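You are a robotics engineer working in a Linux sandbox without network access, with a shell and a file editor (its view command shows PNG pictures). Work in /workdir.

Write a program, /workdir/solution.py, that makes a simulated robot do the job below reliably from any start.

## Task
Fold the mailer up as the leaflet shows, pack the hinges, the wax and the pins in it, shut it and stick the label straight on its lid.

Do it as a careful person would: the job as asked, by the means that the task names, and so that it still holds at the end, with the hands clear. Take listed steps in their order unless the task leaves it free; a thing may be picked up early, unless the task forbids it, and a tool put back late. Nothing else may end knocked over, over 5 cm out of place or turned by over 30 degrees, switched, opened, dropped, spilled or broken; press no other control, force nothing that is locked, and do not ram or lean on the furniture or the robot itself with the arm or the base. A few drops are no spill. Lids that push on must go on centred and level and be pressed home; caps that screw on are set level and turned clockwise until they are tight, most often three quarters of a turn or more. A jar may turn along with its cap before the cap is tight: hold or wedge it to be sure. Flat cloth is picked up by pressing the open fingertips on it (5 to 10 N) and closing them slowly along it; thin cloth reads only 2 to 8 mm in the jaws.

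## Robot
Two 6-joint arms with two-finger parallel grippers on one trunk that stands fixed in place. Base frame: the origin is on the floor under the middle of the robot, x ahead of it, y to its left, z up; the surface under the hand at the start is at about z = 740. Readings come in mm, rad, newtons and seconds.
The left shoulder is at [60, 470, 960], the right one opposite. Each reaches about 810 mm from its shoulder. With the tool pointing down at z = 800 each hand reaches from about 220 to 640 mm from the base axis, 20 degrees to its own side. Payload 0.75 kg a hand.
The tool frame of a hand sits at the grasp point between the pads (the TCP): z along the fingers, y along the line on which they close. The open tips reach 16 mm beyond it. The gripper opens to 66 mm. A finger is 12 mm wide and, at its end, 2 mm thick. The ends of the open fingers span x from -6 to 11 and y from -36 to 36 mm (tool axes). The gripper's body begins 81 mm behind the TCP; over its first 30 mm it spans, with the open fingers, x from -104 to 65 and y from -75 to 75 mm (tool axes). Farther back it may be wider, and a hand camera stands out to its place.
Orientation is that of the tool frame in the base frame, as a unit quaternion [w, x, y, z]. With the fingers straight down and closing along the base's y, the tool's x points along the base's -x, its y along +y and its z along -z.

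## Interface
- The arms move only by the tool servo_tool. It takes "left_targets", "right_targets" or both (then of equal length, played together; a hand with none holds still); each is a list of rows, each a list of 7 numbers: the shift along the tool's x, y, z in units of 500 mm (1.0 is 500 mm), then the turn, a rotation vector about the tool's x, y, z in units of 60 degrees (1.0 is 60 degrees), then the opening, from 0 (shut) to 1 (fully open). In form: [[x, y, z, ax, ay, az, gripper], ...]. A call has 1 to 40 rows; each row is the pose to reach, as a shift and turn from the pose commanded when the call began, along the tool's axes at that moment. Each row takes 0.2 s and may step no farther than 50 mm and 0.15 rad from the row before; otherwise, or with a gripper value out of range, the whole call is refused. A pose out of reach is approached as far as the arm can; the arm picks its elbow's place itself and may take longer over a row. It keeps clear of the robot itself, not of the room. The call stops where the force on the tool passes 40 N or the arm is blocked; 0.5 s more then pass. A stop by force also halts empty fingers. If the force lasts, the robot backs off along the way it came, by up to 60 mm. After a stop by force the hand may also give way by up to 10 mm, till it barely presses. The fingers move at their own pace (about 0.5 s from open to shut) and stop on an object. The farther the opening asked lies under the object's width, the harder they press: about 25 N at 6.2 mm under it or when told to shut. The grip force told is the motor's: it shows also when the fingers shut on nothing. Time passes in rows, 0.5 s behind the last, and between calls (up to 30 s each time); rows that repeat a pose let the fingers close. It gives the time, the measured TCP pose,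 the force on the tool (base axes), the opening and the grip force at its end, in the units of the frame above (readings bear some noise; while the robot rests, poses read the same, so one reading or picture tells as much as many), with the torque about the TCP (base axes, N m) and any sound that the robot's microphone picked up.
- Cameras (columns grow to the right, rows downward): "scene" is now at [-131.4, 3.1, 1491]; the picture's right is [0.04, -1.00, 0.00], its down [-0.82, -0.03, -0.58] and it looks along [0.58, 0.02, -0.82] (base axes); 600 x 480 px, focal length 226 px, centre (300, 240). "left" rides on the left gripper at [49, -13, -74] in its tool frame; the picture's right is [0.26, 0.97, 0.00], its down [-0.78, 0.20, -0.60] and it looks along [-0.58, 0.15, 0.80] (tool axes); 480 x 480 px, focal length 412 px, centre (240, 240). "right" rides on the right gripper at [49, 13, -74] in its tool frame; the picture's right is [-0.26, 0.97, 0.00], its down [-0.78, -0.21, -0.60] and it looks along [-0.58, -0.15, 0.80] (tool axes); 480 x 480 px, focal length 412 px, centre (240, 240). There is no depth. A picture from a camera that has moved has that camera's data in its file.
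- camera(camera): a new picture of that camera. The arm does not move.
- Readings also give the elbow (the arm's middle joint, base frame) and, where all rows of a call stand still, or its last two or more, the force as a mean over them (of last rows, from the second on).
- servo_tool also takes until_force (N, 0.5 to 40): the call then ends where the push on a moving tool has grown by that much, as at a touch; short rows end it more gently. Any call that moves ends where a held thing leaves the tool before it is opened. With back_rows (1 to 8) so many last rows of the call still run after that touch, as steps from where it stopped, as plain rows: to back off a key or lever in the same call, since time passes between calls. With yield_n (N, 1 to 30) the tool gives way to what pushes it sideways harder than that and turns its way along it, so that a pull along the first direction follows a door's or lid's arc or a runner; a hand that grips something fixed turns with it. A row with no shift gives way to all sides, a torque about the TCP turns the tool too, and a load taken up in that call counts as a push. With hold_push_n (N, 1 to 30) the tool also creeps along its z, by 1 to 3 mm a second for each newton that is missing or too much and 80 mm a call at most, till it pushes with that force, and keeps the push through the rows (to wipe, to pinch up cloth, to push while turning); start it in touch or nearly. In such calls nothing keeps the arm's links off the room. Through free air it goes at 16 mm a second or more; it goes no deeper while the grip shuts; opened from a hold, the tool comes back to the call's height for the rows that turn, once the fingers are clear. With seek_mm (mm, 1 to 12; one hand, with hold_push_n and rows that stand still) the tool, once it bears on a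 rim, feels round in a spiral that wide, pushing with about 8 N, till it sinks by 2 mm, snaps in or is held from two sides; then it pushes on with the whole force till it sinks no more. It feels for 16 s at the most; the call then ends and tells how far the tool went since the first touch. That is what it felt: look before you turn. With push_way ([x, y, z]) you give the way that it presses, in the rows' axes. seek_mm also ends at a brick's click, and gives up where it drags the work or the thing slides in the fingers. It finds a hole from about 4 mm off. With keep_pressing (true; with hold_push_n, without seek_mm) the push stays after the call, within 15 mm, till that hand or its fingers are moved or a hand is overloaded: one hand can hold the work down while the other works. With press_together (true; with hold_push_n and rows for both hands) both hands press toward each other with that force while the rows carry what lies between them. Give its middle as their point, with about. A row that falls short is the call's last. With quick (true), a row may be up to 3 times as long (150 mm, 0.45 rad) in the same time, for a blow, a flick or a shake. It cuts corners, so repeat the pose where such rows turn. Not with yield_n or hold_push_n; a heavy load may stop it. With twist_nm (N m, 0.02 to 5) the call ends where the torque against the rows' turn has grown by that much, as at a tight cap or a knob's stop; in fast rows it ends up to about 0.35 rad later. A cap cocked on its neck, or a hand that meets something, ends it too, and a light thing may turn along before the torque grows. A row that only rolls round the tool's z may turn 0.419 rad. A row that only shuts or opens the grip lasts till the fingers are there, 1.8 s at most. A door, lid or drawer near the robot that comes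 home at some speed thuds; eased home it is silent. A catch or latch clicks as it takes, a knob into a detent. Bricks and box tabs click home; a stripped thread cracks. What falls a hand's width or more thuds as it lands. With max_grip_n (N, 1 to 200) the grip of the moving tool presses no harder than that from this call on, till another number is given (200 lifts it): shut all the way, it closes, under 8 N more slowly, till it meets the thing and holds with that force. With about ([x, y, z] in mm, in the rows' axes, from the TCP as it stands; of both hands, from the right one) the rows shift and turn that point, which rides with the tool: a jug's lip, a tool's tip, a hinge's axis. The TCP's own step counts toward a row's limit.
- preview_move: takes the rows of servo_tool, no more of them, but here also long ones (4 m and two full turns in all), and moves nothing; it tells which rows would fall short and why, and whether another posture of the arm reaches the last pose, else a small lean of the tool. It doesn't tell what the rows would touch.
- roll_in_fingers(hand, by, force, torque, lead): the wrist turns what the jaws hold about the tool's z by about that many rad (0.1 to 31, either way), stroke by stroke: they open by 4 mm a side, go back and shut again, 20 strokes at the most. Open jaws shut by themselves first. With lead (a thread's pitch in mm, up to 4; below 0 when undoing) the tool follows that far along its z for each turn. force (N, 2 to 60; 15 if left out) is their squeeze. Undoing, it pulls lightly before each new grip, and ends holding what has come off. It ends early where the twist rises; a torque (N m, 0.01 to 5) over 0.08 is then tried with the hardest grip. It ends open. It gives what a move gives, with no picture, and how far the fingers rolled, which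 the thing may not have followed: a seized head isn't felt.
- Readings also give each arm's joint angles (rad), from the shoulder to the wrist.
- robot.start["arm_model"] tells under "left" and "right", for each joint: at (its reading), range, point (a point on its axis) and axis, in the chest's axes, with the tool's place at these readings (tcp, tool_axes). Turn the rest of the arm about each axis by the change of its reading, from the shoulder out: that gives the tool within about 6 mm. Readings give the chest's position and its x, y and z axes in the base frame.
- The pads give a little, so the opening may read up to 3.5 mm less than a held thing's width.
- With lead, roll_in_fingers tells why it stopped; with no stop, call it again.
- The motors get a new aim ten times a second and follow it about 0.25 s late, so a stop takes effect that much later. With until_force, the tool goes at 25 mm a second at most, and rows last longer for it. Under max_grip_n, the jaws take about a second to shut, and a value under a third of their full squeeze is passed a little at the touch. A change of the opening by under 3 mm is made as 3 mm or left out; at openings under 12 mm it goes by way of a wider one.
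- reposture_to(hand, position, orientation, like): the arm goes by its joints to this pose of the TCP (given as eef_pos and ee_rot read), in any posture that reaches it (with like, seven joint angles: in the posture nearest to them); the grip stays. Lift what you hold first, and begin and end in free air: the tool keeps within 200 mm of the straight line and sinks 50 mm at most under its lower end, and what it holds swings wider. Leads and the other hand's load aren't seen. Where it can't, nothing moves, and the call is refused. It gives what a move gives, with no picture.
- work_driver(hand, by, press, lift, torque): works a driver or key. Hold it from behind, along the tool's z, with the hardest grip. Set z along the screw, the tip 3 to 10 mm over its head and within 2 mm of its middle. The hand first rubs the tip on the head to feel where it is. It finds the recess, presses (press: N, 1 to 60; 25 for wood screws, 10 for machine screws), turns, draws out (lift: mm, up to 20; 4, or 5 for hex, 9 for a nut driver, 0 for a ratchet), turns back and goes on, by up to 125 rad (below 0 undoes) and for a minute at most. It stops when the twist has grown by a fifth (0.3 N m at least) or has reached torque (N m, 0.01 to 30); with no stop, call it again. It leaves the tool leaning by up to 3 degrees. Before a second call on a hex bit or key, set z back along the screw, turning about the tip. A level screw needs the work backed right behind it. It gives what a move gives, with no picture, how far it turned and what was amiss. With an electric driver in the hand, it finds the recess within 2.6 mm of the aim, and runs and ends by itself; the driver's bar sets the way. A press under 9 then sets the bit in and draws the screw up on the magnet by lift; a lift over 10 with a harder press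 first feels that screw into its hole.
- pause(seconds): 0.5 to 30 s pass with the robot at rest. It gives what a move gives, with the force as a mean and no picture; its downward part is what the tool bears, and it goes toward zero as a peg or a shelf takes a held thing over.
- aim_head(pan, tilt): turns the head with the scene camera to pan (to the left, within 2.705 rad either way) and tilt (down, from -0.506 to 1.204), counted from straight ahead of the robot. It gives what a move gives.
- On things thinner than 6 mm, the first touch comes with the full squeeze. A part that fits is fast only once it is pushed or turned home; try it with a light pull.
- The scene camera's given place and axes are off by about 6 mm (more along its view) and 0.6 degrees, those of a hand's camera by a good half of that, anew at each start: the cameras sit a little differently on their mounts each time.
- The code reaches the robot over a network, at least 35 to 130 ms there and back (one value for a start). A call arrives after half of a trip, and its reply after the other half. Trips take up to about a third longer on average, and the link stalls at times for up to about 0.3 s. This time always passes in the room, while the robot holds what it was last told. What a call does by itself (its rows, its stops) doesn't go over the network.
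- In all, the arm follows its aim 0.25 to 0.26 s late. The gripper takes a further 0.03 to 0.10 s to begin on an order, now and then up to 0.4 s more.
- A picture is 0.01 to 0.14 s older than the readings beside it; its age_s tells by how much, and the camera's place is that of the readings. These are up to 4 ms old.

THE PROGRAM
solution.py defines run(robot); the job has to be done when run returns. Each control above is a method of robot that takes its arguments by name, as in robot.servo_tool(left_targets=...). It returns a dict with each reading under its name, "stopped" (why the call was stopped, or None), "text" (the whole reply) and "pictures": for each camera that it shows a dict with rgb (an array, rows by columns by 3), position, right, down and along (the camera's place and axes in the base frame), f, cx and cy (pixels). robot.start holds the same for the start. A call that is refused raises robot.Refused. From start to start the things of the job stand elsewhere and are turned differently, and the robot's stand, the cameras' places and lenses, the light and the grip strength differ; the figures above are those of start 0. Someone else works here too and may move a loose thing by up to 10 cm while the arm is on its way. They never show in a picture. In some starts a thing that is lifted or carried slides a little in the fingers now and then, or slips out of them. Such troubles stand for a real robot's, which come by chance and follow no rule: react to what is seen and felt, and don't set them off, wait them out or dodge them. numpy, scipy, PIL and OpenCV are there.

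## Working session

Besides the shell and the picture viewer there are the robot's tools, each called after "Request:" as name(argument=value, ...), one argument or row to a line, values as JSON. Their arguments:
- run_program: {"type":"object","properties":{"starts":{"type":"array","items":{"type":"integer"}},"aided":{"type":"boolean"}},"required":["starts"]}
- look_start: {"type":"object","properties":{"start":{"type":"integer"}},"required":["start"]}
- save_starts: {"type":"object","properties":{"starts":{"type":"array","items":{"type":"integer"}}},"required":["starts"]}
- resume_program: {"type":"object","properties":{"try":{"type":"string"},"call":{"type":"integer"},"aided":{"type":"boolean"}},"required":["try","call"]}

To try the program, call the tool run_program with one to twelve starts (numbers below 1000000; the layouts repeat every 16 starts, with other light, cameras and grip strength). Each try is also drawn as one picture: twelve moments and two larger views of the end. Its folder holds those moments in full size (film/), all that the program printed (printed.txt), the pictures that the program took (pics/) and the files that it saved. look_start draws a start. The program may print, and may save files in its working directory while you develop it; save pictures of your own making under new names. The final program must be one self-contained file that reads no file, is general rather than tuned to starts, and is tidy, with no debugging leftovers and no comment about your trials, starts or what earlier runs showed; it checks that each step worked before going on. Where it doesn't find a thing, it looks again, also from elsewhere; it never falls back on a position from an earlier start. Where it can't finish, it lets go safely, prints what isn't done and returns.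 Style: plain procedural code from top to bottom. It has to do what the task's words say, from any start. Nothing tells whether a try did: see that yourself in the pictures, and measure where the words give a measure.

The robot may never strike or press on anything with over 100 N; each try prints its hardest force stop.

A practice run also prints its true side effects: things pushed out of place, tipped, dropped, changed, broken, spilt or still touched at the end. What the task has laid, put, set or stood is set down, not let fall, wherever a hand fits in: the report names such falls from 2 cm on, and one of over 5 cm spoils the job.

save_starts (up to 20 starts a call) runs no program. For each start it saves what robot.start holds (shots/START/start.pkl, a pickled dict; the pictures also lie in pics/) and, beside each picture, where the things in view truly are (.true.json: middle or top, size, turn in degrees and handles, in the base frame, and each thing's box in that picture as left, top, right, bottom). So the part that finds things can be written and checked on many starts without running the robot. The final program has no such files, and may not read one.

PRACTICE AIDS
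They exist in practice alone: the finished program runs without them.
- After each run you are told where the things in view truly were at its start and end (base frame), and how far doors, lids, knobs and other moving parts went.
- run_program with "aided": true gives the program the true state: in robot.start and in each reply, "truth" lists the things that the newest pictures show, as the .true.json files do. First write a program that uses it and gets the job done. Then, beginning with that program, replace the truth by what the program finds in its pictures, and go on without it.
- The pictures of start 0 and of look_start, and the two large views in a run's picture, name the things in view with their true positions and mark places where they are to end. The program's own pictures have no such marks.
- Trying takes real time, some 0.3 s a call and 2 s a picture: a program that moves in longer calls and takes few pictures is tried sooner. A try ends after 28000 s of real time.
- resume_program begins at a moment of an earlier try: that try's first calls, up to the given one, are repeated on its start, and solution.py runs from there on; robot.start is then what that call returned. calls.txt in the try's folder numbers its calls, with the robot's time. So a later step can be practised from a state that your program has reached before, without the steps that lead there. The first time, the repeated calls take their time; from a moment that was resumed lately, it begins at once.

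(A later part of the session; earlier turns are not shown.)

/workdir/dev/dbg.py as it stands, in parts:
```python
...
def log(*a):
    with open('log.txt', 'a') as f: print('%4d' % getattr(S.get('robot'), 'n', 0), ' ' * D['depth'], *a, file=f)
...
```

```bash
cd /workdir; python - <<'E'
import re, glob
for f in sorted(glob.glob('runs/11[79]_*/log.txt') + glob.glob('runs/122_*/log.txt')):
    L = open(f).read().split('\n'); out = []
    for i, l in enumerate(L):
        if 'ROLL_SIDE' in l:
            ws = []
            for m in L[i + 1:]:
                if 'ROLL_SIDE' in m or 'FOLD_WING' in m: break
                if ' w m ' in m: ws.append(m)
            s = ''
            for w in ws[:2]:
                g = re.findall(r'([lr]) \[([^]]*)\] \[([^]]*)\] F \[([^]]*)\]', w)
                if len(g) > 1: s += '%s e%s F%s ' % (g[1][0], ','.join(g[1][2].split()), ','.join(g[1][3].split()))
            out.append(s + re.sub(r'\s+', ' ', ws[1].split('|')[1][:14]) if len(ws) > 1 else s)
    if out: print(f[5:16], ' || '.join(out[:3]))
E
awk '$1>=320 && $1<=345' runs/122_start75/log.txt | cut -c1-150
```

```text
117_start33 l e2,-1,0 F-4,-5,18 l e6,0,0 F0,-2,20  [ 4 -5] 1 o-5 || l e-1,1,-1 F-2,-1,21 l e-1,1,-1 F-3,-2,22  [ 0 -5] 0 o-5 || l e0,0,-1 F-3,-5,19 l e1,0,-1 F-4,-5,19  [-1 -4] -1 o-
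117_start34 l e3,1,-1 F-4,-5,15 l e5,1,-1 F-3,-5,15  [ 2 -5] 1 t-7 || r e-2,1,-1 F4,-2,18 r e-3,1,-1 F3,-2,18  [-4 -3] -1 o-
117_start35 l e0,1,0 F-1,2,25 l e3,0,0 F0,0,24  [8 2] 1 t-78  || r e-3,1,-1 F5,-2,16 r e-3,0,-1 F6,-4,14  [1 1] 0 o-90 
117_start36 l e2,1,-1 F-2,-1,19 l e6,0,-1 F-1,0,19  [ 6 -3] 1 i-3 || 
117_start37 l e3,0,-2 F-3,-4,16 l e6,0,-2 F-1,-4,18  [ 7 -7] 1 i-2 || r e-2,0,-2 F4,-3,17 r e-4,1,-1 F4,-2,19  [-2 -8] 0 o-9
117_start38 l e1,1,-1 F-2,0,20 l e5,1,-1 F0,-1,20  [ 9 -5] 0 o-8 || 
117_start39 l e2,0,-1 F-3,0,20 l e5,0,-1 F-1,-1,21  [ 0 -1] 0 i-3 || r e-2,2,-1 F2,0,18 r e-2,2,-1 F2,0,19  [-7 1] -1 o-
119_start44 l e1,0,0 F-1,-1,23 l e10,-1,0 F2,0,25  [12 -7] 0 i-2 || r e-3,0,-1 F5,-2,18 r e-4,0,-1 F3,-2,19  [-4 -4] 0 o-9
119_start45 l e0,3,0 F-1,2,26 l e11,-1,0 F5,3,26  [10 -5] 1 o-9 || l e1,1,-1 F4,3,18 l e-3,2,0 F0,1,20  [0 2] 1 i-96 
119_start46 l e1,0,-1 F-3,-2,21 l e10,-1,0 F3,0,25  [13 -5] 0 o-9 || r e-2,0,-1 F7,-4,17 r e-6,2,-1 F-1,0,22  [-8 0] 1 o-9
119_start47 l e1,1,0 F-2,-1,22 l e9,0,0 F2,2,25  [12 -4] 0 i-2 || l e-1,1,0 F2,0,20 l e-5,2,0 F0,1,25  [-7 6] 3 i-9
119_start48 r e-3,2,-2 F3,0,19 r e-5,2,-3 F2,-1,18  [-5 -1] -1 i+ || r e4,-1,-2 F-6,3,15 r e8,0,-2 F-1,2,19  [10 2] -3 i-
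119_start49 l e0,1,0 F-4,-4,17 l e10,0,-1 F2,-1,22  [12 -6] 0 o-9 || l e2,1,0 F-4,-3,18 l e2,1,0 F-4,-4,16  [ 0 -5] 0 i-2 || r e-1,-1,0 F5,-2,17 r e-2,-1,0 F4,-2,18  [-6 -1] 0 o-9
119_start54 l e0,0,0 F-3,-6,19 l e9,-1,0 F3,-1,22  [13 -6] 1 o-9 || l e-1,0,-1 F1,0,24 l e-5,1,-1 F-2,0,27  [-8 7] 3 i-9
119_start56 l e2,-1,0 F-2,-3,18 l e6,-1,0 F1,-1,21  [13 7] 1 o-8 || l e-2,1,0 F2,3,19 l e-6,1,0 F-1,2,20  [-11 -7] 2 i
119_start57 l e1,3,-1 F-2,-2,20 l e9,1,-1 F3,1,21  [12 -8] 0 o-8 || l e-2,-2,-1 F3,0,17 l e-6,0,-1 F-3,1,21  [-6 10] 4 i-8
119_start58 l e3,1,0 F-2,-2,19 l e10,1,0 F2,-1,22  [13 -1] 1 o-8 || l e0,0,0 F5,3,18 l e-3,0,0 F2,3,20  [-5 -2] 1 i-9
119_start59 l e0,0,0 F-3,-3,19 l e9,-1,0 F3,0,24  [15 -3] 1 i-3 || l e0,-1,0 F2,2,20 l e-2,-1,0 F-1,1,23  [-4 2] 2 i-9
122_start61 l e1,1,0 F-1,0,22 l e9,0,0 F3,1,26  [ 7 -2] 1 o-8 || l e-1,0,0 F-1,-2,23 l e-4,2,0 F-4,-1,26  [-4 3] 4 i-9
122_start63 l e2,1,1 F0,5,27  || l e1,1,1 F-1,0,23 l e5,-2,1 F-1,0,22  [ 8 -7] 2 i-- || l e0,0,1 F-1,-1,24 l e0,0,1 F-2,0,24  [ 3 -4] 1
122_start65 l e1,1,-1 F-4,-2,18 l e9,0,-1 F3,1,26  [ 8 -2] 0 i-8 || r e-2,-1,-1 F6,-3,17 r e-9,-3,-1 F0,-1,21  [-10 0] -1  || r e-2,2,-1 F4,-2,18 r e-2,2,-1 F4,-1,17  [-4 1] 0 o-9
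122_start66 l e0,1,0 F-3,-2,20 l e6,0,0 F0,0,23  [ 5 -8] 1 o-9 || r e-1,0,0 F4,-3,18 r e-4,0,0 F1,-2,20  [-7 -5] -1 o-
122_start67 l e0,0,-1 F-2,1,22 l e5,-1,-1 F0,-1,24  [9 3] 1 o-86  || l e0,1,0 F1,0,24 l e-1,2,0 F0,0,25  [-5 -3] 2 i-9
122_start69 l e1,3,-1 F-2,-1,21 l e11,1,-2 F4,0,24  [16 -9] 1 o-9 || l e-1,0,-1 F5,4,17 l e-3,0,-1 F2,3,18  [-7 6] 2 i-9
122_start71 l e2,0,-1 F-3,-3,20 l e9,-2,-1 F4,-1,24  [ 7 -3] 2 o-8 || l e-2,-1,-1 F2,0,21 l e-6,1,-1 F-2,0,21  [-5 5] 4 i-9
122_start72 l e2,-2,0 F-3,-3,20 l e10,-3,0 F1,0,24  [15 3] 1 o-9 || l e-1,-1,0 F2,0,23 l e-6,0,0 F-1,-1,25  [-11 -6] 3 i
122_start73 l e1,2,0 F-2,0,24 l e10,0,-1 F5,2,29  [10 -8] 1 o-8 || l e-1,1,0 F2,2,20 l e-2,1,0 F0,2,23  [-1 4] 2 i-9
122_start74 l e1,1,0 F0,3,28 l e9,-1,0 F3,2,29  [12 -4] 1 i-8 || l e1,3,0 F2,1,23 l e-1,3,0 F1,2,26  [-4 1] 1 i-9
122_start75 l e2,1,-1 F-1,0,22 l e11,0,-1 F3,1,25  [13 -2] 1 o-8 || l e-2,-1,-1 F1,-1,22 l e-6,0,-1 F-3,0,23  [-11 1] 4 i
 325   seen l [ 0.6 -3.7 -0.1] 3 (386 93 -115) front:5 back:79 lid:-32 tuck:20 be-:-18 be+:-18 
 325   PINCH_UP ['front'] t=939
 325    by left 0.37
 339    pinch w 55.4 g 4.5 [ 6. -3. 21.] z 1.0
 341    ! stopped (left hand): the force on the tool passed its limit at 40 N (the readings are from after the stop); the commanded pose is now the me
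 342    ! stopped in row 1 (left hand): the held thing left the tool; the commanded pose is now the measured one []
```

```bash
cd /workdir; cat dev/ev.py; cat dev/vw.py; cat dev/p40_see.py | sed -n 1,281p
```

```text
exec(open('/workdir/dev/est.py').read())
from multiprocessing import Pool
def chain(folder):
    out, last_true, last = [], None, None
    fs = sorted(glob.glob(folder + '/views_*.pkl'))
    for i, f in enumerate(fs):
        S['fast'] = []; d, views = case(f); prior = dict(d['prior']); changed = [k for k in PANELS if last_true and abs(prior[k] - last_true[k]) > 1e-6]
        if last: prior.update({k: last[k] for k in PANELS if k not in changed})
        guesses = [prior] + [dict(prior, **{k: last[k] for k in changed})]
        t = time.time()
        if changed or i % SKIP == 0:
            S['fast'] = ['front', 'back', 'outer-', 'outer+'] * (len(locked(dict(prior, **(last or {})))) >= 8)
            guesses = [dict(g, **{k: 90. for k in S['fast']}) for g in guesses]
            if 'lid' in changed and prior['lid'] == 86: guesses[1:1] = [dict(guesses[0], lid=51., tuck=54.), dict(guesses[0], lid=28., tuck=58.)]
            good = make_out(views, guesses); box = S['box']
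            if not good: print('UNSEEN', f)
            out.append(dict(f=f, box=box, true=d['true'], got=d['got'], fresh=[k for k, g in zip(PANELS, sum(insight(evidence(v), d['got']) for v in views)) if k in d['fresh'] and g > 1.5 and k not in locked(d['got']) or k[:5] == 'outer' and k in d['fresh']], changed=changed, prior=prior, t=time.time() - t))
            box = {k: box[k] if k in out[-1]['fresh'] or k not in PANELS or k in locked(box) else d['got'][k] for k in box}
        else: box = prior
        last, last_true = box, d['got']
    return out
SKIP = 5
for a in sys.argv[2:]: k, v = a.split('='); PAR[k] = float(v)
if __name__ == '__main__':
    folders = sum((glob.glob('/workdir/runs/' + p) for p in sys.argv[1].split(',')), [])
    res = sum(Pool(2).map(chain, folders, 1), []); pickle.dump(res, open('/workdir/dev/ev.pkl', 'wb'))
    E = {}
    for r in res:
        for k in r['fresh']:
            if max(abs(r['true'][k]), abs(r['box'][k])) > 2: E.setdefault(k.strip('+-').split()[-1], []).append(r['box'][k] - r['true'][k])
        bad = ['%s%s %.0f/%.0f(%.0f)' % ('*' * (k in r['changed']), SHORT(k), r['box'][k], r['true'][k], r['prior'][k]) for k in r['fresh'] if abs(r['box'][k] - r['true'][k]) > (25 if k[:3] in ('top', 'inn') and r['true']['outer' + k[-1]] > 20 else 8)]
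        if bad and os.environ.get('V'): print(r['f'][14:].replace('start', '').replace('/views', '')[:-4], *bad)
    print(len(res), 't %.1f' % np.mean([r['t'] for r in res]), *['%s %.1f/%.1f/%.1f' % (k, np.median(e), *np.percentile(np.abs(e), (50, 90))) for k, e in E.items()])
    P = np.array([[r['box'][k] - r['got'][k] for k in ('x', 'y', 'yaw')] for r in res]); P[:, 2] = np.degrees(wrap(P[:, 2])); print('pose', np.percentile(np.abs(P), (50, 90, 100), axis=0).tolist().__repr__()[:0], np.percentile(np.abs(P), (50, 90, 100), axis=0).round(1).tolist())
exec(open('/workdir/dev/est.py').read())
res = pickle.load(open('/workdir/dev/ev.pkl', 'rb')); tiles = []
for a in sys.argv[1:]:
    r = next(r for r in res if r['f'].replace('start', '').replace('/views', '').endswith(a + '.pkl')); d, views = case(r['f'])
    for v in views:
        im = np.ascontiguousarray(v['rgb'].clip(0, 255).astype(np.uint8)); n = cv2.resize(paint(evidence(v), r['box'])[0], None, fx=2, fy=2, interpolation=0)
        im[1:][np.diff(n, axis=0) != 0] = (255, 0, 0); im[:, 1:][np.diff(n, axis=1) != 0] = (255, 0, 0)
        c = cv2.resize(lens(v['name'])['clear'], None, fx=2, fy=2, interpolation=0); im[:, 1:][np.diff(c, axis=1) != 0] = (0, 0, 255)
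        tiles.append(cv2.resize(im, (320, 320), interpolation=cv2.INTER_AREA))
montage(tiles, 4)
PRIOR = {h: np.r_[np.radians([1, 0.7, 0.7, 3, 2, 4]), 5, 5, 3, np.radians([0.5] * 3), 2.5, 2.5, 4, np.radians([0.35] * 3)] for h in HANDS}
PRIOR['scene'] = np.r_[7, 7, 7, np.radians([0.6] * 3)]


def camera_pose(view, cal):
    if view['name'] == 'scene':
        return view['given'][0] + cal[:3], expm(cal[3:]) @ view['given'][1]
    p, R = true_fk(view['name'], view['joints'], cal)
    offset, axes = S['mount'][view['name']]
    return p + R @ (offset + cal[12:15]), R @ expm(cal[15:]) @ axes


def look(name):
    pic = S['robot'].camera(camera=name)['pictures'][name]
    rgb = cv2.GaussianBlur(np.asarray(pic['rgb'], np.float32), (0, 0), 0.7) + 4
    return prepared(dict(name=name, rgb=rgb, f=pic['f'], centre=np.array([pic['cx'], pic['cy']]) - 0.5,
                         given=(np.array(pic['position']), pic_axes(pic)), joints=joints(name) if name in HANDS else None))


def prepared(view):
    """Adds the camera's real pose, and each pixel's lightness, redness, blueness and brownness, on a scale from the table's green to the card's brown."""
    name = view['name']
    view['eye'], view['axes'] = camera_pose(view, S['cal'][name])
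    view['light'], tint = view['rgb'].mean(2), np.log(view['rgb'][..., ::2] / view['rgb'][..., 1:2])
    light = from_above(view, view['light'])
    near = (np.abs(MAP_X - 480) < 200) & (np.abs(MAP_Y - 130) < 560) & (light > 70)
    above, view['level'] = from_above(view, tint)[near], np.median(light[near]) if near.any() else 130
    green = above[(above[:, 0] < -0.06) & (above[:, 1] < 0.12)]
    if len(green) > 150:
        S['green'][name] = np.median(green, 0)
    warmth = (above - S['green'][name]) @ [1, -1]
    if (warmth > 0.27).sum() > 1200 and len(S['warmth'][name]) < 7:
        S['warmth'][name].append(np.median(warmth[warmth > 0.27]))
    view['red'], view['blue'] = np.moveaxis(tint - S['green'][name], -1, 0) * 0.53 / np.median(S['warmth'][name] or [0.53])
    view['brown'] = 2 * view['red'] - view['blue']
    return view


def project(view, points):
    x = (points - view['eye']) @ view['axes']
    return x[..., :2] / np.maximum(x[..., 2:], 10) * view['f'] + view['centre']


def sample(image, pixels, outside=np.nan):
    return map_coordinates(image, [pixels[..., 1], pixels[..., 0]], order=1, cval=outside)


def seen_from(view, box):
    """The same view with its camera given in the mailer's own frame."""
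    M = rot_z(box['yaw'])
    return dict(view, eye=M.T @ (view['eye'] - [box['x'], box['y'], 0]), axes=M.T @ view['axes'])


def card_mask(view, box):
    mask = np.zeros(view['red'].shape, np.uint8)
    for panel, shape in SHAPES.items():
        R, p = placed(panel, box)
        for w in (-1.5, 0, 1.5):
            corners = project(view, np.c_[shape, np.full(len(shape), w)] @ R.T + p)
            cv2.fillPoly(mask, [np.round(np.clip(corners, -3000, 3000) * 16).astype(np.int32)], 1, shift=4)
    return mask


def silhouette(view, box):
    """Rim points that should stand out against the table: their numbers, the face that each is on, and the way out in the picture."""
    P, T, N = rims(box)
    x = project(view, P)
    t = project(view, P + T) - x
    n = t[:, ::-1] * [-1, 1] / (np.linalg.norm(t, axis=1, keepdims=True) + 1e-9)
    index, n = np.tile(np.arange(len(P)), 2), np.vstack([n, -n])
    face = 1.5 * np.sign(((project(view, P + N) - x)[index] * n).sum(1))[:, None]
    x = project(view, P[index] + face * N[index])
    mask = card_mask(view, box).astype(np.float32)
    free = sum(sample(mask, x + d * n, 1) for d in (2, 4)) < 0.1
    return index[free], face[free], n[free]


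def find_edges(view, x, n, reach):
    """Along each way out, the place within reach where the brown card ends; and whether there is one, and light enough to tell."""
    steps = np.arange(-reach - 4, reach + 4.1, 0.5)
    line = x[:, None] + n[:, None] * steps[:, None]
    brown, light = sample(view['brown'], line), sample(view['light'], line)
    inside, outside, lit = brown[:, :-16], brown[:, 16:], np.minimum(light[:, :-16], light[:, 16:]) > 50
    likely = (inside - outside > 0.33) & (inside > 0.55) & (inside < 1.65) & (outside < 0.62) & lit
    drop = np.where(likely, brown[:, 6:-10] - brown[:, 10:-6], 0)
    return x + n * steps[8 + drop.argmax(1)][:, None], drop.max(1) > 0.12, lit.any(1)


def fit_view(view, box, reaches):
    """Moves the camera round the mailer till the outline lies on the picture's edges."""
    near, shape = seen_from(view, box), at_origin(box)
    P, _, N = rims(shape)
    for reach in reaches:
        index, face, n = silhouette(near, shape)
        points = P[index] + face * N[index]
        target, found, lit = find_edges(near, project(near, points), n, reach)
        if found.sum() < 30:
            return None

        def moved(a):
            return dict(near, eye=near['eye'] + a[:3], axes=expm(a[3:] / 300) @ near['axes'])

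        fit = least_squares(lambda a: np.r_[((project(moved(a), points) - target) * n).sum(1)[found], a * 0.02], np.zeros(6), loss='cauchy', f_scale=max(reach / 5, 0.7), max_nfev=12)
        near = moved(fit.x)
    good = (np.abs(fit.fun[:-6]) < 1.5).sum()
    return dict(name=view['name'], joints=view['joints'], given=view['given'], eye=near['eye'], axes=near['axes'], good=good, share=good / lit.sum(),
                weight=np.linalg.cholesky(fit.jac.T @ fit.jac + 1e-6 * np.eye(6)).T / 5)


def disagreement(fit, cal, pose):
    eye, axes = camera_pose(fit, cal)
    M = rot_z(pose[2])
    return fit['weight'] @ np.r_[M.T @ (eye - [pose[0], pose[1], 0]) - fit['eye'], logm(M.T @ axes @ fit['axes'].T) * 300]


def adjust(learn):
    """Finds the mailer's place from the views of it; with learn, also the errors of arms and cameras from all views so far."""
    places, names = S['places'] if learn else S['places'][-1:], list(PRIOR) if learn else []
    cuts = np.cumsum([len(PRIOR[name]) for name in names], dtype=int)

    def unpack(x):
        *errors, poses = np.split(x, cuts)
        return dict(S['cal'], **{name: e * PRIOR[name] for name, e in zip(names, errors)}), poses.reshape(-1, 3) / [1, 1, 100], errors

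    def misses(x):
        cal, poses, errors = unpack(x)
        return np.concatenate([disagreement(fit, cal[fit['name']], pose) for place, pose in zip(places, poses) for fit in place['fits']] + errors)

    start = np.concatenate([S['cal'][name] / PRIOR[name] for name in names] + [place['pose'] * [1, 1, 100] for place in places])
    result = least_squares(misses, start, loss='soft_l1', max_nfev=15)
    S['cal'], poses, _ = unpack(result.x)
    for place, pose in zip(places, poses):
        place['pose'] = pose
    S['box'].update(x=poses[-1][0], y=poses[-1][1], yaw=poses[-1][2])
    return np.sqrt(np.mean(result.fun ** 2))


def new_place():
    S['places'] = [place for place in S['places'] if place['fits']] + [dict(pose=np.array([S['box'][k] for k in ('x', 'y', 'yaw')]), fits=[])]


CELL = 4.0
MAP_X, MAP_Y = np.meshgrid(np.arange(0, 1000, CELL), np.arange(-640, 840, CELL), indexing='ij')


def cells(points):
    """Column and row in the map of the table for points of the room."""
    return (np.asarray(points)[..., 1::-1] - [MAP_Y[0, 0], MAP_X[0, 0]]) / CELL


def from_above(view, image, height=0.0):
    pixels = project(view, np.dstack([MAP_X, MAP_Y, np.full(MAP_X.shape, TABLE + height)])).astype(np.float32)
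    return cv2.remap(image, pixels[..., 0], pixels[..., 1], cv2.INTER_LINEAR)


def table_and_card(view):
    """Maps of where the bare table and where brown card are seen."""
    red, blue, light = (from_above(view, image) for image in (view['red'], view['blue'], view['light']))
    return (np.abs(red) < 0.1) & (np.abs(blue) < 0.12) & (light > 50), (red > 0.18) & (red < 0.55) & (blue < -0.04) & (blue > -0.4) & (light > 50)


def disk(radius):
    return cv2.getStructuringElement(cv2.MORPH_ELLIPSE, (2 * radius + 1, 2 * radius + 1))


def footprint(points):
    """The map of the cells that lie within the outline of some points."""
    return cv2.fillConvexPoly(np.zeros(MAP_X.shape, np.uint8), cv2.convexHull(np.round(cells(points)).astype(np.int32)), 1)


def map_things(view):
    """Maps the table top, and how high the things round the mailer stand: small boxes, the dark label feeder, tall things."""
    table, card = table_and_card(view)
    _, blobs, stats, _ = cv2.connectedComponentsWithStats(cv2.morphologyEx(table.astype(np.uint8), cv2.MORPH_OPEN, disk(3)))
    green = np.isin(blobs, 1 + np.flatnonzero(stats[1:, 4] * CELL ** 2 > 60000))
    S['table'] = footprint(np.c_[MAP_X[green], MAP_Y[green]])
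    small = sum((footprint(item_corners(*item)) for item in S['items'].values() if not in_mailer(item)), 0 * S['table'])
    known = (cv2.dilate(shadow(view, S['box']), disk(3)) > 0) | (cv2.dilate(small, disk(7)) > 0) | (card & (MAP_X < 720))
    things = ~table & ~known & (cv2.erode(S['table'], disk(4)) > 0) & (np.abs(MAP_Y) < 720)
    count, blobs, stats, _ = cv2.connectedComponentsWithStats(cv2.morphologyEx(things.astype(np.uint8), cv2.MORPH_OPEN, disk(2)))
    light, heights = from_above(view, view['light']), np.zeros(count, np.float32)
    for k in range(1, count):
        area, dark = stats[k, 4] * CELL ** 2, np.mean(light[blobs == k] < 0.8 * np.median(light[table]))
        heights[k] = 0 if area < 900 else 76 if area > 12000 and dark > 0.4 else 300 if MAP_X[blobs == k].max() > 760 else 26
    heights = np.maximum(heights[blobs], np.float32(26) * (small > 0))
    if 'label' in S:
        heights[footprint(item_corners((*S['label'][:2] + 36 * rot_z(S['label'][2])[:2, 1], S['label'][2], 0), (120, 142, 75))) > 0] = 76
    S['heights'] = cv2.dilate(heights, disk(2))
    # The leaflet leans back, so a hand may come nearer to it than to its foot.
    wide = cv2.dilate(S['heights'] * (S['heights'] > 40), disk(5))
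    S['bulk'] = np.where(wide > 100, np.clip(1.5 * CELL * np.cumsum(wide > 100, 0), 45, 300), np.maximum(wide, S['heights'])).astype(np.float32)
    S['free'] = cv2.morphologyEx(table.astype(np.uint8), cv2.MORPH_CLOSE, disk(2)) * (S['heights'] == 0)


def shadow(view, box):
    """The map of the table that the mailer hides from the camera."""
    mask, eye = np.zeros(MAP_X.shape, np.uint8), view['eye']
    for panel, shape in SHAPES.items():
        R, p = placed(panel, box)
        rays = np.c_[shape, np.zeros(len(shape))] @ R.T + p - eye
        cv2.fillPoly(mask, [np.round(cells(eye + rays * (TABLE - eye[2]) / np.minimum(rays[:, 2:], -30)) * 16).astype(np.int32)], 1, shift=4)
    return mask


def spot_mailer(view, turns, within=130):
    """The place and turn, among those given, at which the mailer's outline covers most card and least table."""
    table, card = table_and_card(view)
    picture, best = card.astype(np.float32) - table, (-np.inf,)
    for yaw in turns:
        box = dict(S['box'], yaw=yaw)
        stamp = shadow(view, box).astype(np.float32)
        stamp = 2 * stamp - cv2.dilate(stamp, np.ones((9, 9)))
        x, y, w, h = cv2.boundingRect((stamp != 0).astype(np.uint8))
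        scores = cv2.matchTemplate(picture, stamp[y:y + h, x:x + w], cv2.TM_CCORR)
        row, column = (np.indices(scores.shape) - [[[y]], [[x]]]) * CELL
        k = np.unravel_index(np.where(np.hypot(row, column) < within, scores, -np.inf).argmax(), scores.shape)
        best = max(best, (scores[k] / np.abs(stamp).sum(), box['x'] + row[k], box['y'] + column[k], yaw))
    return best


ITEMS = {'wax': (85, 36, 20), 'hinges': (88, 44, 26), 'pins': (60, 40, 24)}


def item_corners(place, size):
    """The corners of a small box that stands at (x, y, yaw, height of its foot)."""
    return np.array([(a, b, c) for c in (1, 0) for a in (-0.5, 0.5) for b in (-0.5, 0.5)]) * size @ rot_z(place[2]).T + [place[0], place[1], TABLE + place[3]]


def in_box_frame(points):
    M, origin = placed('floor')
    return (points - origin) @ M


def in_mailer(item):
    return S['box']['outer+'] > 60 and (np.abs(in_box_frame(item_corners(*item).mean(0))[:2]) < [92, 54]).all()


def item_tint(view, name):
    """Above 0 where a pixel has the colour of the orange, the blue or the green box; card in the shade comes near to orange."""
    red, blue, shade = view['red'], view['blue'], np.maximum(np.log(view['level'] / view['light']), 0)
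    return {'wax': red - blue - 0.8 - 0.55 * shade, 'hinges': blue - red - 0.55, 'pins': 3 * np.minimum(-red, -blue) - 0.25}[name] * (view['light'] > 28)


def item_mask(view, name, reach=22, purity=0.0):
    """What lies within the largest group of patches of a small box's colour; its white band and print split the colour up."""
    tint = cv2.morphologyEx(item_tint(view, name), cv2.MORPH_OPEN, disk(2))
    colour = (tint > max(purity * tint.max(), 0)).astype(np.uint8)
    groups = cv2.connectedComponents(cv2.dilate(colour, disk(reach)))[1] * colour
    if not groups.any():
        return colour
    pixels = np.argwhere(groups == np.bincount(groups[groups > 0]).argmax())[:, ::-1]
    return cv2.fillConvexPoly(0 * colour, cv2.convexHull(pixels.astype(np.int32)), 1)


def item_fit(view, name, purity):
    """A small box as a picture from above shows it, lying flat or on its side, and how many pixels its outline misses by."""
    pixels = np.argwhere(item_mask(view, name, 22, purity))[:, ::-1]
    if len(pixels) < 1000:
        return None, np.inf
    ways, (length, width, height) = rot_z(np.arange(0, 6.28, 0.15))[:, :2, 0], ITEMS[name]
    extent, ray = (pixels @ ways.T).max(0) + 0.5, view['axes'] @ [*(pixels.mean(0) - view['centre']) / view['f'], 1]
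    x, y, _ = view['eye'] + ray * (TABLE + height - view['eye'][2]) / ray[2]
    foot = 3.0 * in_mailer(((x, y, 0, 0), ITEMS[name]))
    fits = [(least_squares(lambda a: (project(view, item_corners((*a, foot), size)) @ ways.T).max(0) - extent, [x, y, yaw], x_scale=[1, 1, 0.03], loss='soft_l1'), size)
            for size in ((length, width, height), (length, height, width)) for yaw in (0, 1, 2)]
    fit, size = min(fits, key=lambda option: option[0].cost * (1 if option[1][2] == height else 2))
    return (np.r_[fit.x, foot], size), np.abs(fit.fun).mean()


def item_in(view, name):
    return min((item_fit(view, name, purity) for purity in (0, 0.25, 0.5)), key=lambda found: found[1])


def item_spots(view, name):
    """The places on the table where the scene camera shows most of a small box's colour."""
    score = cv2.GaussianBlur(from_above(view, np.clip(item_tint(view, name) + 0.05, 0, 0.3) * (view['light'] > 28), 15), (0, 0), 5)
    score, spots = score * S['table'] * (S['heights'] < 40) * (MAP_X < 740) * (MAP_Y > -120), []
    for _ in range(2):
        spots.append(np.array([MAP_X.flat[score.argmax()], MAP_Y.flat[score.argmax()]]))
        score = score * (np.hypot(MAP_X - spots[-1][0], MAP_Y - spots[-1][1]) > 120)
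    return spots
```

```bash
cd /workdir/dev; wc p*.py; cat p1_kin.py p2_move.py
```

```text
   147    802   4907 p1_kin.py
   199   1243   9076 p2_move.py
    75    607   3973 p3_model.py
   281   1888  14752 p40_see.py
   150   1328   9500 p45_shape.py
   152   1282   8941 p5_plan.py
   279   2656  16884 p6_jobs.py
   126    925   6805 p7_look.py
   386   2190  16663 p8_fold.py
   173   1149   8386 p90_pack.py
   267   1701  12522 p91_label.py
    37    177   1682 p99_run.py
    14    142    975 pn.py
  2286  16090 115066 total
from functools import lru_cache

import numpy as np
import cv2
from scipy.ndimage import map_coordinates, uniform_filter
from scipy.optimize import least_squares
from scipy.spatial import cKDTree
from scipy.spatial.transform import Rotation as Rot

HANDS = ('left', 'right')
SIDE = {'left': 1, 'right': -1}
TABLE = 740.0
UP = np.array([0.0, 0.0, 1.0])
DOWN = np.diag([-1.0, 1.0, -1.0])
JOINTS = [0, 1, 3, 4, 5, 6]
STIFFNESS = np.array([50.0, 265.0, 227.0, 14.0, 40.0, 10.0])
LAG = np.radians([0.14, 0.75, 0.44, 0.18, 0.18, 0.16])
TIP = np.array([2.0, 0.0, 16.0])
BODY = np.array([(x, y, z) for xs, ys, zs in (((-18, 25), (-76, 76), (-100, -76)), ((62,), (-25, 25), (-92, -74)), ((-108,), (-28, 0, 28), (-138, -98)), ((-25, 29), (-58, 58), (-48,)))
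                 for x in xs for y in ys for z in zs], float)
S = {}


class Failed(Exception):
    pass


class Bumped(Exception):
    pass


def unit(v):
    v = np.asarray(v, float)
    return v / np.linalg.norm(v)


def expm(v):
    return cv2.Rodrigues(np.asarray(v, float))[0]


def logm(R):
    return Rot.from_matrix(R).as_rotvec()


def turn(axis, degrees):
    return expm(unit(axis) * np.radians(degrees))


def rot_y(a):
    c, s, R = np.cos(a), np.sin(a), np.zeros(np.shape(a) + (3, 3))
    R[..., 1, 1], R[..., 0, 0], R[..., 2, 2], R[..., 0, 2], R[..., 2, 0] = 1, c, c, s, -s
    return R


def rot_z(a):
    c, s, R = np.cos(a), np.sin(a), np.zeros(np.shape(a) + (3, 3))
    R[..., 2, 2], R[..., 0, 0], R[..., 1, 1], R[..., 1, 0], R[..., 0, 1] = 1, c, c, s, -s
    return R


def wrap(a, period=2 * np.pi):
    return (a + period / 2) % period - period / 2


def frame(z, x_hint):
    z = unit(z)
    x = unit(np.asarray(x_hint, float) - z * np.dot(x_hint, z))
    return np.array([x, np.cross(z, x), z]).T


def shoulder(h):
    return np.array([60.0, 470.0 * SIDE[h], 960.0])


def fk(h, q):
    s = -SIDE[h]
    upper = rot_z(s * q[0]) @ rot_y(q[1])
    fore = upper @ rot_y(q[2])
    R = fore @ rot_z(s * q[3]) @ rot_y(q[4]) @ rot_z(s * q[5])
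    return shoulder(h) + upper @ [59.55, 0, 300] + 300 * fore[:, 2] + 200 * R[:, 2], R


def ik(h, p, R, like=None):
    """Joint angles for one pose or an array of poses; with like, the solution nearest to those angles."""
    s = -SIDE[h]
    x, y, z = np.moveaxis(p - 200 * R[..., 2] - shoulder(h), -1, 0)
    upper, crank = np.hypot(59.55, 300), np.arctan2(59.55, 300)
    bend = np.arccos(np.clip((x * x + y * y + z * z - upper ** 2 - 300 ** 2) / (600 * upper), -1, 1))
    waist = np.arctan2(y, x)
    lean = np.arctan2(np.hypot(x, y), z) - np.arctan2(300 * np.sin(bend), upper + 300 * np.cos(bend)) - crank
    W = (rot_z(waist) @ rot_y(lean + bend + crank)).swapaxes(-1, -2) @ R
    a, b, c = np.arctan2(W[..., 1, 2], W[..., 0, 2]), np.arccos(np.clip(W[..., 2, 2], -1, 1)), np.arctan2(W[..., 2, 1], -W[..., 2, 0])
    q = np.stack([s * waist, lean, bend + crank, s * a, b, s * c], -1)
    if like is None:
        return q
    both = [q, q * [1, 1, 1, 1, -1, 1] + [0, 0, 0, np.pi, 0, np.pi]]
    return min((like + wrap(x - like) for x in both), key=lambda x: np.abs(x - like).sum())


def true_fk(h, q, cal=None):
    """The tool's real pose at these joint readings; cal holds joint zeros, shoulder and camera mount errors."""
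    cal = S['cal'][h] if cal is None else cal
    p, R = fk(h, q + cal[:6])
    B = expm(cal[9:12])
    return B @ (p - shoulder(h)) + shoulder(h) + cal[6:9], B @ R


def true_ik(h, p, R, like=None):
    cal = S['cal'][h]
    B = expm(cal[9:12])
    near = None if like is None else like + cal[:6]
    return ik(h, B.T @ (p - shoulder(h) - cal[6:9]) + shoulder(h), B.T @ R, near) - cal[:6]


def read_pose(reply, h):
    w, x, y, z = reply[h + '_ee_rot']
    return np.array(reply[h + '_eef_pos'], float), Rot.from_quat([x, y, z, w]).as_matrix()


def joints(h, reply=None):
    reply = S['reply'] if reply is None else reply
    return ik(h, *read_pose(reply, h), np.array(reply[h + '_joint angles'])[JOINTS])


def where(h, point=TIP):
    p, R = true_fk(h, joints(h))
    return p + R @ point


def sag(q):
    """How far the arm's own weight bends its joints."""
    elbow, forearm = 0.06 * np.cos(q[1]) + 0.3 * np.sin(q[1]), 0.3 * np.sin(q[1] + q[2])
    return np.array([0.04, 1.25 + 15 * elbow + 3 * forearm, 0.87 + 3 * forearm, 0, 0, 0]) / STIFFNESS


def jacobian(h, q, point=np.zeros(3)):
    """How a point of the tool moves (mm) and the tool turns for each joint's radian."""
    s = -SIDE[h]
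    upper = rot_z(s * q[0]) @ rot_y(q[1])
    fore = upper @ rot_y(q[2])
    rolled = fore @ rot_z(s * q[3])
    p, R = fk(h, q)
    elbow, wrist = shoulder(h) + upper @ [59.55, 0, 300], p - 200 * R[:, 2]
    axes = np.array([s * UP, upper[:, 1], upper[:, 1], s * fore[:, 2], rolled[:, 1], s * R[:, 2]])
    pivots = np.array([shoulder(h), shoulder(h), elbow, wrist, wrist, wrist])
    return np.vstack([np.cross(axes, p + R @ point - pivots).T, axes.T])


def begin(robot):
    S.update(robot=robot, reply=robot.start, cal={'scene': np.zeros(6)}, places=[], clicks=0, unsure=set(), trained=[], pinched=[], items={},
             seen={panel: 0.0 for panel in PANELS}, outcomes=[], fast=[], label_grip=None, bumped=False,
             green={name: np.array([-0.18, -0.1]) for name in PRIOR}, warmth={name: [] for name in PRIOR},
             dice=np.random.default_rng(1), sent={}, aim={}, grip={}, push={}, way={}, trim={}, bent={}, mount={})
    for h in HANDS:
        p, R = read_pose(robot.start, h)
        pic = robot.start['pictures'][h]
        S['cal'][h] = np.zeros(18)
        S['grip'][h], S['way'][h], S['trim'][h] = 1.0, np.zeros(6), np.zeros(6)
        S['mount'][h] = (R.T @ (pic['position'] - p), R.T @ pic_axes(pic))
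        take_stock(h)


def take_stock(h):
    """At the start and after a stop, a hand's command is known only roughly, from where the hand is."""
    S['aim'][h], S['push'][h], S['bent'][h] = joints(h), np.zeros(3), np.zeros(6)
    S['sent'][h] = fk(h, S['aim'][h] - 0.75 * sag(S['aim'][h]))
    S['unsure'].add(h)


def set_anew(h):
    """In free air: gives the robot a command that is known exactly."""
    q = S['aim'][h] - sag(S['aim'][h])
    p, R = S['sent'][h] = fk(h, q)
    call('reposture_to', hand=h, position=p.tolist(), orientation=np.roll(Rot.from_matrix(R).as_quat(), 1).tolist(), like=np.insert(q, 2, 0).tolist())
    S['unsure'].remove(h)


def call(tool, **arguments):
    """Uses one of the robot's controls, keeps its readings, and counts the clicks that were heard."""
    S['reply'] = getattr(S['robot'], tool)(**arguments)
    S['clicks'] += S['reply']['text'].count('click')
    return S['reply']


def pic_axes(pic):
    return Rot.from_matrix(np.array([pic['right'], pic['down'], pic['along']]).T).as_matrix()


def aimed(h):
    return true_fk(h, S['aim'][h])


def at(point, R, tool_point=TIP, grip=None, push=(0, 0, 0)):
    """A way point: a point of the tool at a point of the room, pushing there with a force (N)."""
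    return np.asarray(point, float) - R @ tool_point, R, grip, np.asarray(push, float), tool_point


def trace(h, points, step, after=None):
    """Rows of joint angles, opening and extra deflection along straight lines through the way points."""
    q, grip, push = after[:3] if after else (S['aim'][h], S['grip'][h], S['push'][h])
    p, R = true_fk(h, q)
    rows = []
    for p1, R1, grip1, push1, tool_point in points:
        spin = logm(R.T @ R1)
        a, b = p + R @ tool_point, p1 + R1 @ tool_point
        n = int(np.ceil(max(1, np.linalg.norm(b - a) / step, np.linalg.norm(spin) / min(0.11, step / 120), np.linalg.norm(push1 - push) / 4)))
        grip = grip if grip1 is None else grip1
        for t in np.arange(1, n + 1) / n:
            Rt, force = R @ expm(spin * t), push + (push1 - push) * t
            q = true_ik(h, a + (b - a) * t - Rt @ tool_point, Rt, q)
            rows.append((q, grip, force, jacobian(h, q, tool_point)[:3].T @ force / 1000 / STIFFNESS))
        p, R, push = p1, R1, push1
    return rows


def bearable(h, q, way, deflection):
    """The share of a push that can be given without a stop for force, since the joints' friction counts toward that."""
    friction, push = 1000 * np.linalg.lstsq(jacobian(h, q).T, (STIFFNESS * [LAG * way, deflection]).T, rcond=None)[0][:3].T
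    return next((share for share in (1, 0.9, 0.8, 0.7, 0.6) if np.linalg.norm(friction + share * push) < 33), 0.5)


def lead(h, rows):
    """Poses to command for the rows: each joint is led by the lag that its friction causes, and by what its weight and the push bend it."""
    (p0, R0), q0, bent, way, steps = S['sent'][h], S['aim'][h], S['bent'][h], S['way'][h], []
    for (q, grip, force, deflection), (next_q, *_) in zip(rows, rows[1:] + rows[-1:]):
        motion = 3 * (next_q - q0) if force.any() else q - q0
        way = np.clip(way + (motion + 0.3 * (deflection - bent)) / np.radians(0.06), -1, 1)
        p, R = fk(h, q + way * LAG - sag(q) + S['trim'][h] + deflection * bearable(h, q, way, deflection))
        spin = logm(R0.T @ R)
        n = int(max(np.linalg.norm(p - p0) / 48, np.linalg.norm(spin) / 0.145)) + 1
        steps += [(p0 + (p - p0) * t, R0 @ expm(spin * t), min(float(grip), 1)) for t in np.arange(1, n + 1) / n]
        p0, R0, q0, bent = p, R, q, deflection
    S['aim'][h], S['way'][h], S['grip'][h], S['push'][h], S['bent'][h] = q, way, grip, force, bent
    return steps


def play(rows, **options):
    """Sends each hand its rows, spread over the same time. Tells whether all were played."""
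    steps = {h: lead(h, rows[h]) for h in rows}
    count = max(map(len, steps.values()))
    for first in range(0, count, 40):
        targets = {}
        for h in steps:
            (p0, R0), part = S['sent'][h], [steps[h][k * len(steps[h]) // count] for k in range(first, min(first + 40, count))]
            targets[h + '_targets'] = [[*map(float, R0.T @ (p - p0) / 500), *map(float, logm(R0.T @ R) / np.radians(60)), grip] for p, R, grip in part]
            S['sent'][h] = part[-1][:2]
        reply = call('servo_tool', **targets, **options)
        if reply['stopped'] or 'short by' in reply['text']:
            return halted(rows, reply)
    return True


def halted(moving, reply):
    """A hand that lost what it held or fell short can go on; a stop by force is a bump."""
    stop = reply['stopped'] or ''
    for h in HANDS:
        if h in moving or h in stop:
            take_stock(h)
        elif stop:
            S['unsure'].add(h)
    if 'limit' in stop or 'blocked' in stop:
        raise Bumped(stop)
    return False


def together(points, step=9):
    return play({h: trace(h, points[h], step) for h in points})


def move(h, *points, step=25, **options):
    return play({h: trace(h, points, step)}, **options)


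def settle(h, tolerance=0.8, tries=3):
    """In free air: steers the joints on to their aim."""
    goal = S['aim'][h]
    for k in range(tries):
        q = joints(h)
        if np.linalg.norm(fk(h, goal)[0] - fk(h, q)[0]) < tolerance:
            break
        short = np.sign(goal - q) == np.sign(S['way'][h])
        S['trim'][h] = S['trim'][h] + np.clip(goal - q, -0.02, 0.02) * short
        S['aim'][h] = q
        play({h: [(goal, S['grip'][h], np.zeros(3), np.zeros(6))]})
    S['trim'][h] = np.zeros(6)


def jaws(h, width, force=200):
    """Only opens or shuts the grip, and gives the opening that it comes to."""
    S['grip'][h] = width / 66
    return call('servo_tool', **{h + '_targets': [[0, 0, 0, 0, 0, 0, width / 66]]}, max_grip_n=force)[h + '_gripper_width']


def wait(seconds):
    call('pause', seconds=seconds)


def crossing(h, start, end, lift, like=None):
    """The poses from one pose to another as the joints turn evenly, each lifted as much as a rule asks; and the angles without the lift."""
    q0, q1 = (true_ik(h, p + UP * max(lift(p, R), 0), R, q) for (p, R, *_), q in ((start, like), (end, None)))
    n = int(np.ceil(max(1, np.abs(q1 - q0) @ [14, 12, 10, 8, 8, 7.5] * 0.75, np.abs(q1 - q0).max() * 9)))
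    middles = np.linspace(q0, q1, n + 1)
    p, R = map(np.array, zip(*[true_fk(h, q) for q in middles]))
    lifts = list(map(lift, p, R)) - 12.0 * np.maximum(np.abs(np.arange(n + 1)[:, None] - np.arange(n + 1)) - 1, 0)
    return p + np.maximum(lifts.max(1), 0)[:, None] * UP, R, middles


def travel(h, *points, lift=None, step=25, **options):
    """Rises till the hand is over all that is near, crosses by turning the joints, and comes down through the way points."""
    height = max(rims(S['box'])[0][:, 2].max() + 25, TABLE + 110)
    lift = lift or (lambda p, R: height - (p + np.vstack([BODY, TIP]) @ R.T)[:, 2].min())
    first, *poses = zip(*crossing(h, aimed(h), points[0], lift, S['aim'][h]))
    clear = at(*first[:2], np.zeros(3))
    if h in S['unsure']:
        move(h, clear)
        set_anew(h)
    grip = S['grip'][h] if points[0][2] is None else points[0][2]
    rows = trace(h, [clear], 30) + [(true_ik(h, *pose), grip, np.zeros(3), np.zeros(6)) for pose in poses]
    return play({h: rows + trace(h, points, step, rows[-1])}, **options)


def has_label(h):
    return h == 'right' and S['label_grip'] is not None


def park(h):
    home = at([230, 480 * SIDE[h], 1060], DOWN, grip=float(not has_label(h)))
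    if np.linalg.norm(aimed(h)[0] - home[0]) > 25:
        travel(h, home)


def back_out():
    """Both hands let go (but not of the label), draw back the way they point, and park."""
    S['bumped'] = True
    for h in sorted(HANDS, key=lambda hand: -where(hand)[2]):
        for _ in range(3):
            try:
                p, R = true_fk(h, joints(h))
                S['trim'][h] = np.zeros(6)
                if p[2] < TABLE + 220:
                    jaws(h, 0 if has_label(h) else min(S['reply'][h + '_gripper_width'] + 12, 66))
                    move(h, at(p - 3 * R[:, 2], R, np.zeros(3)), at(p - 60 * R[:, 2] + 20 * UP, R, np.zeros(3)), step=12)
                park(h)
                break
            except (Bumped, S['robot'].Refused):
                pass
```

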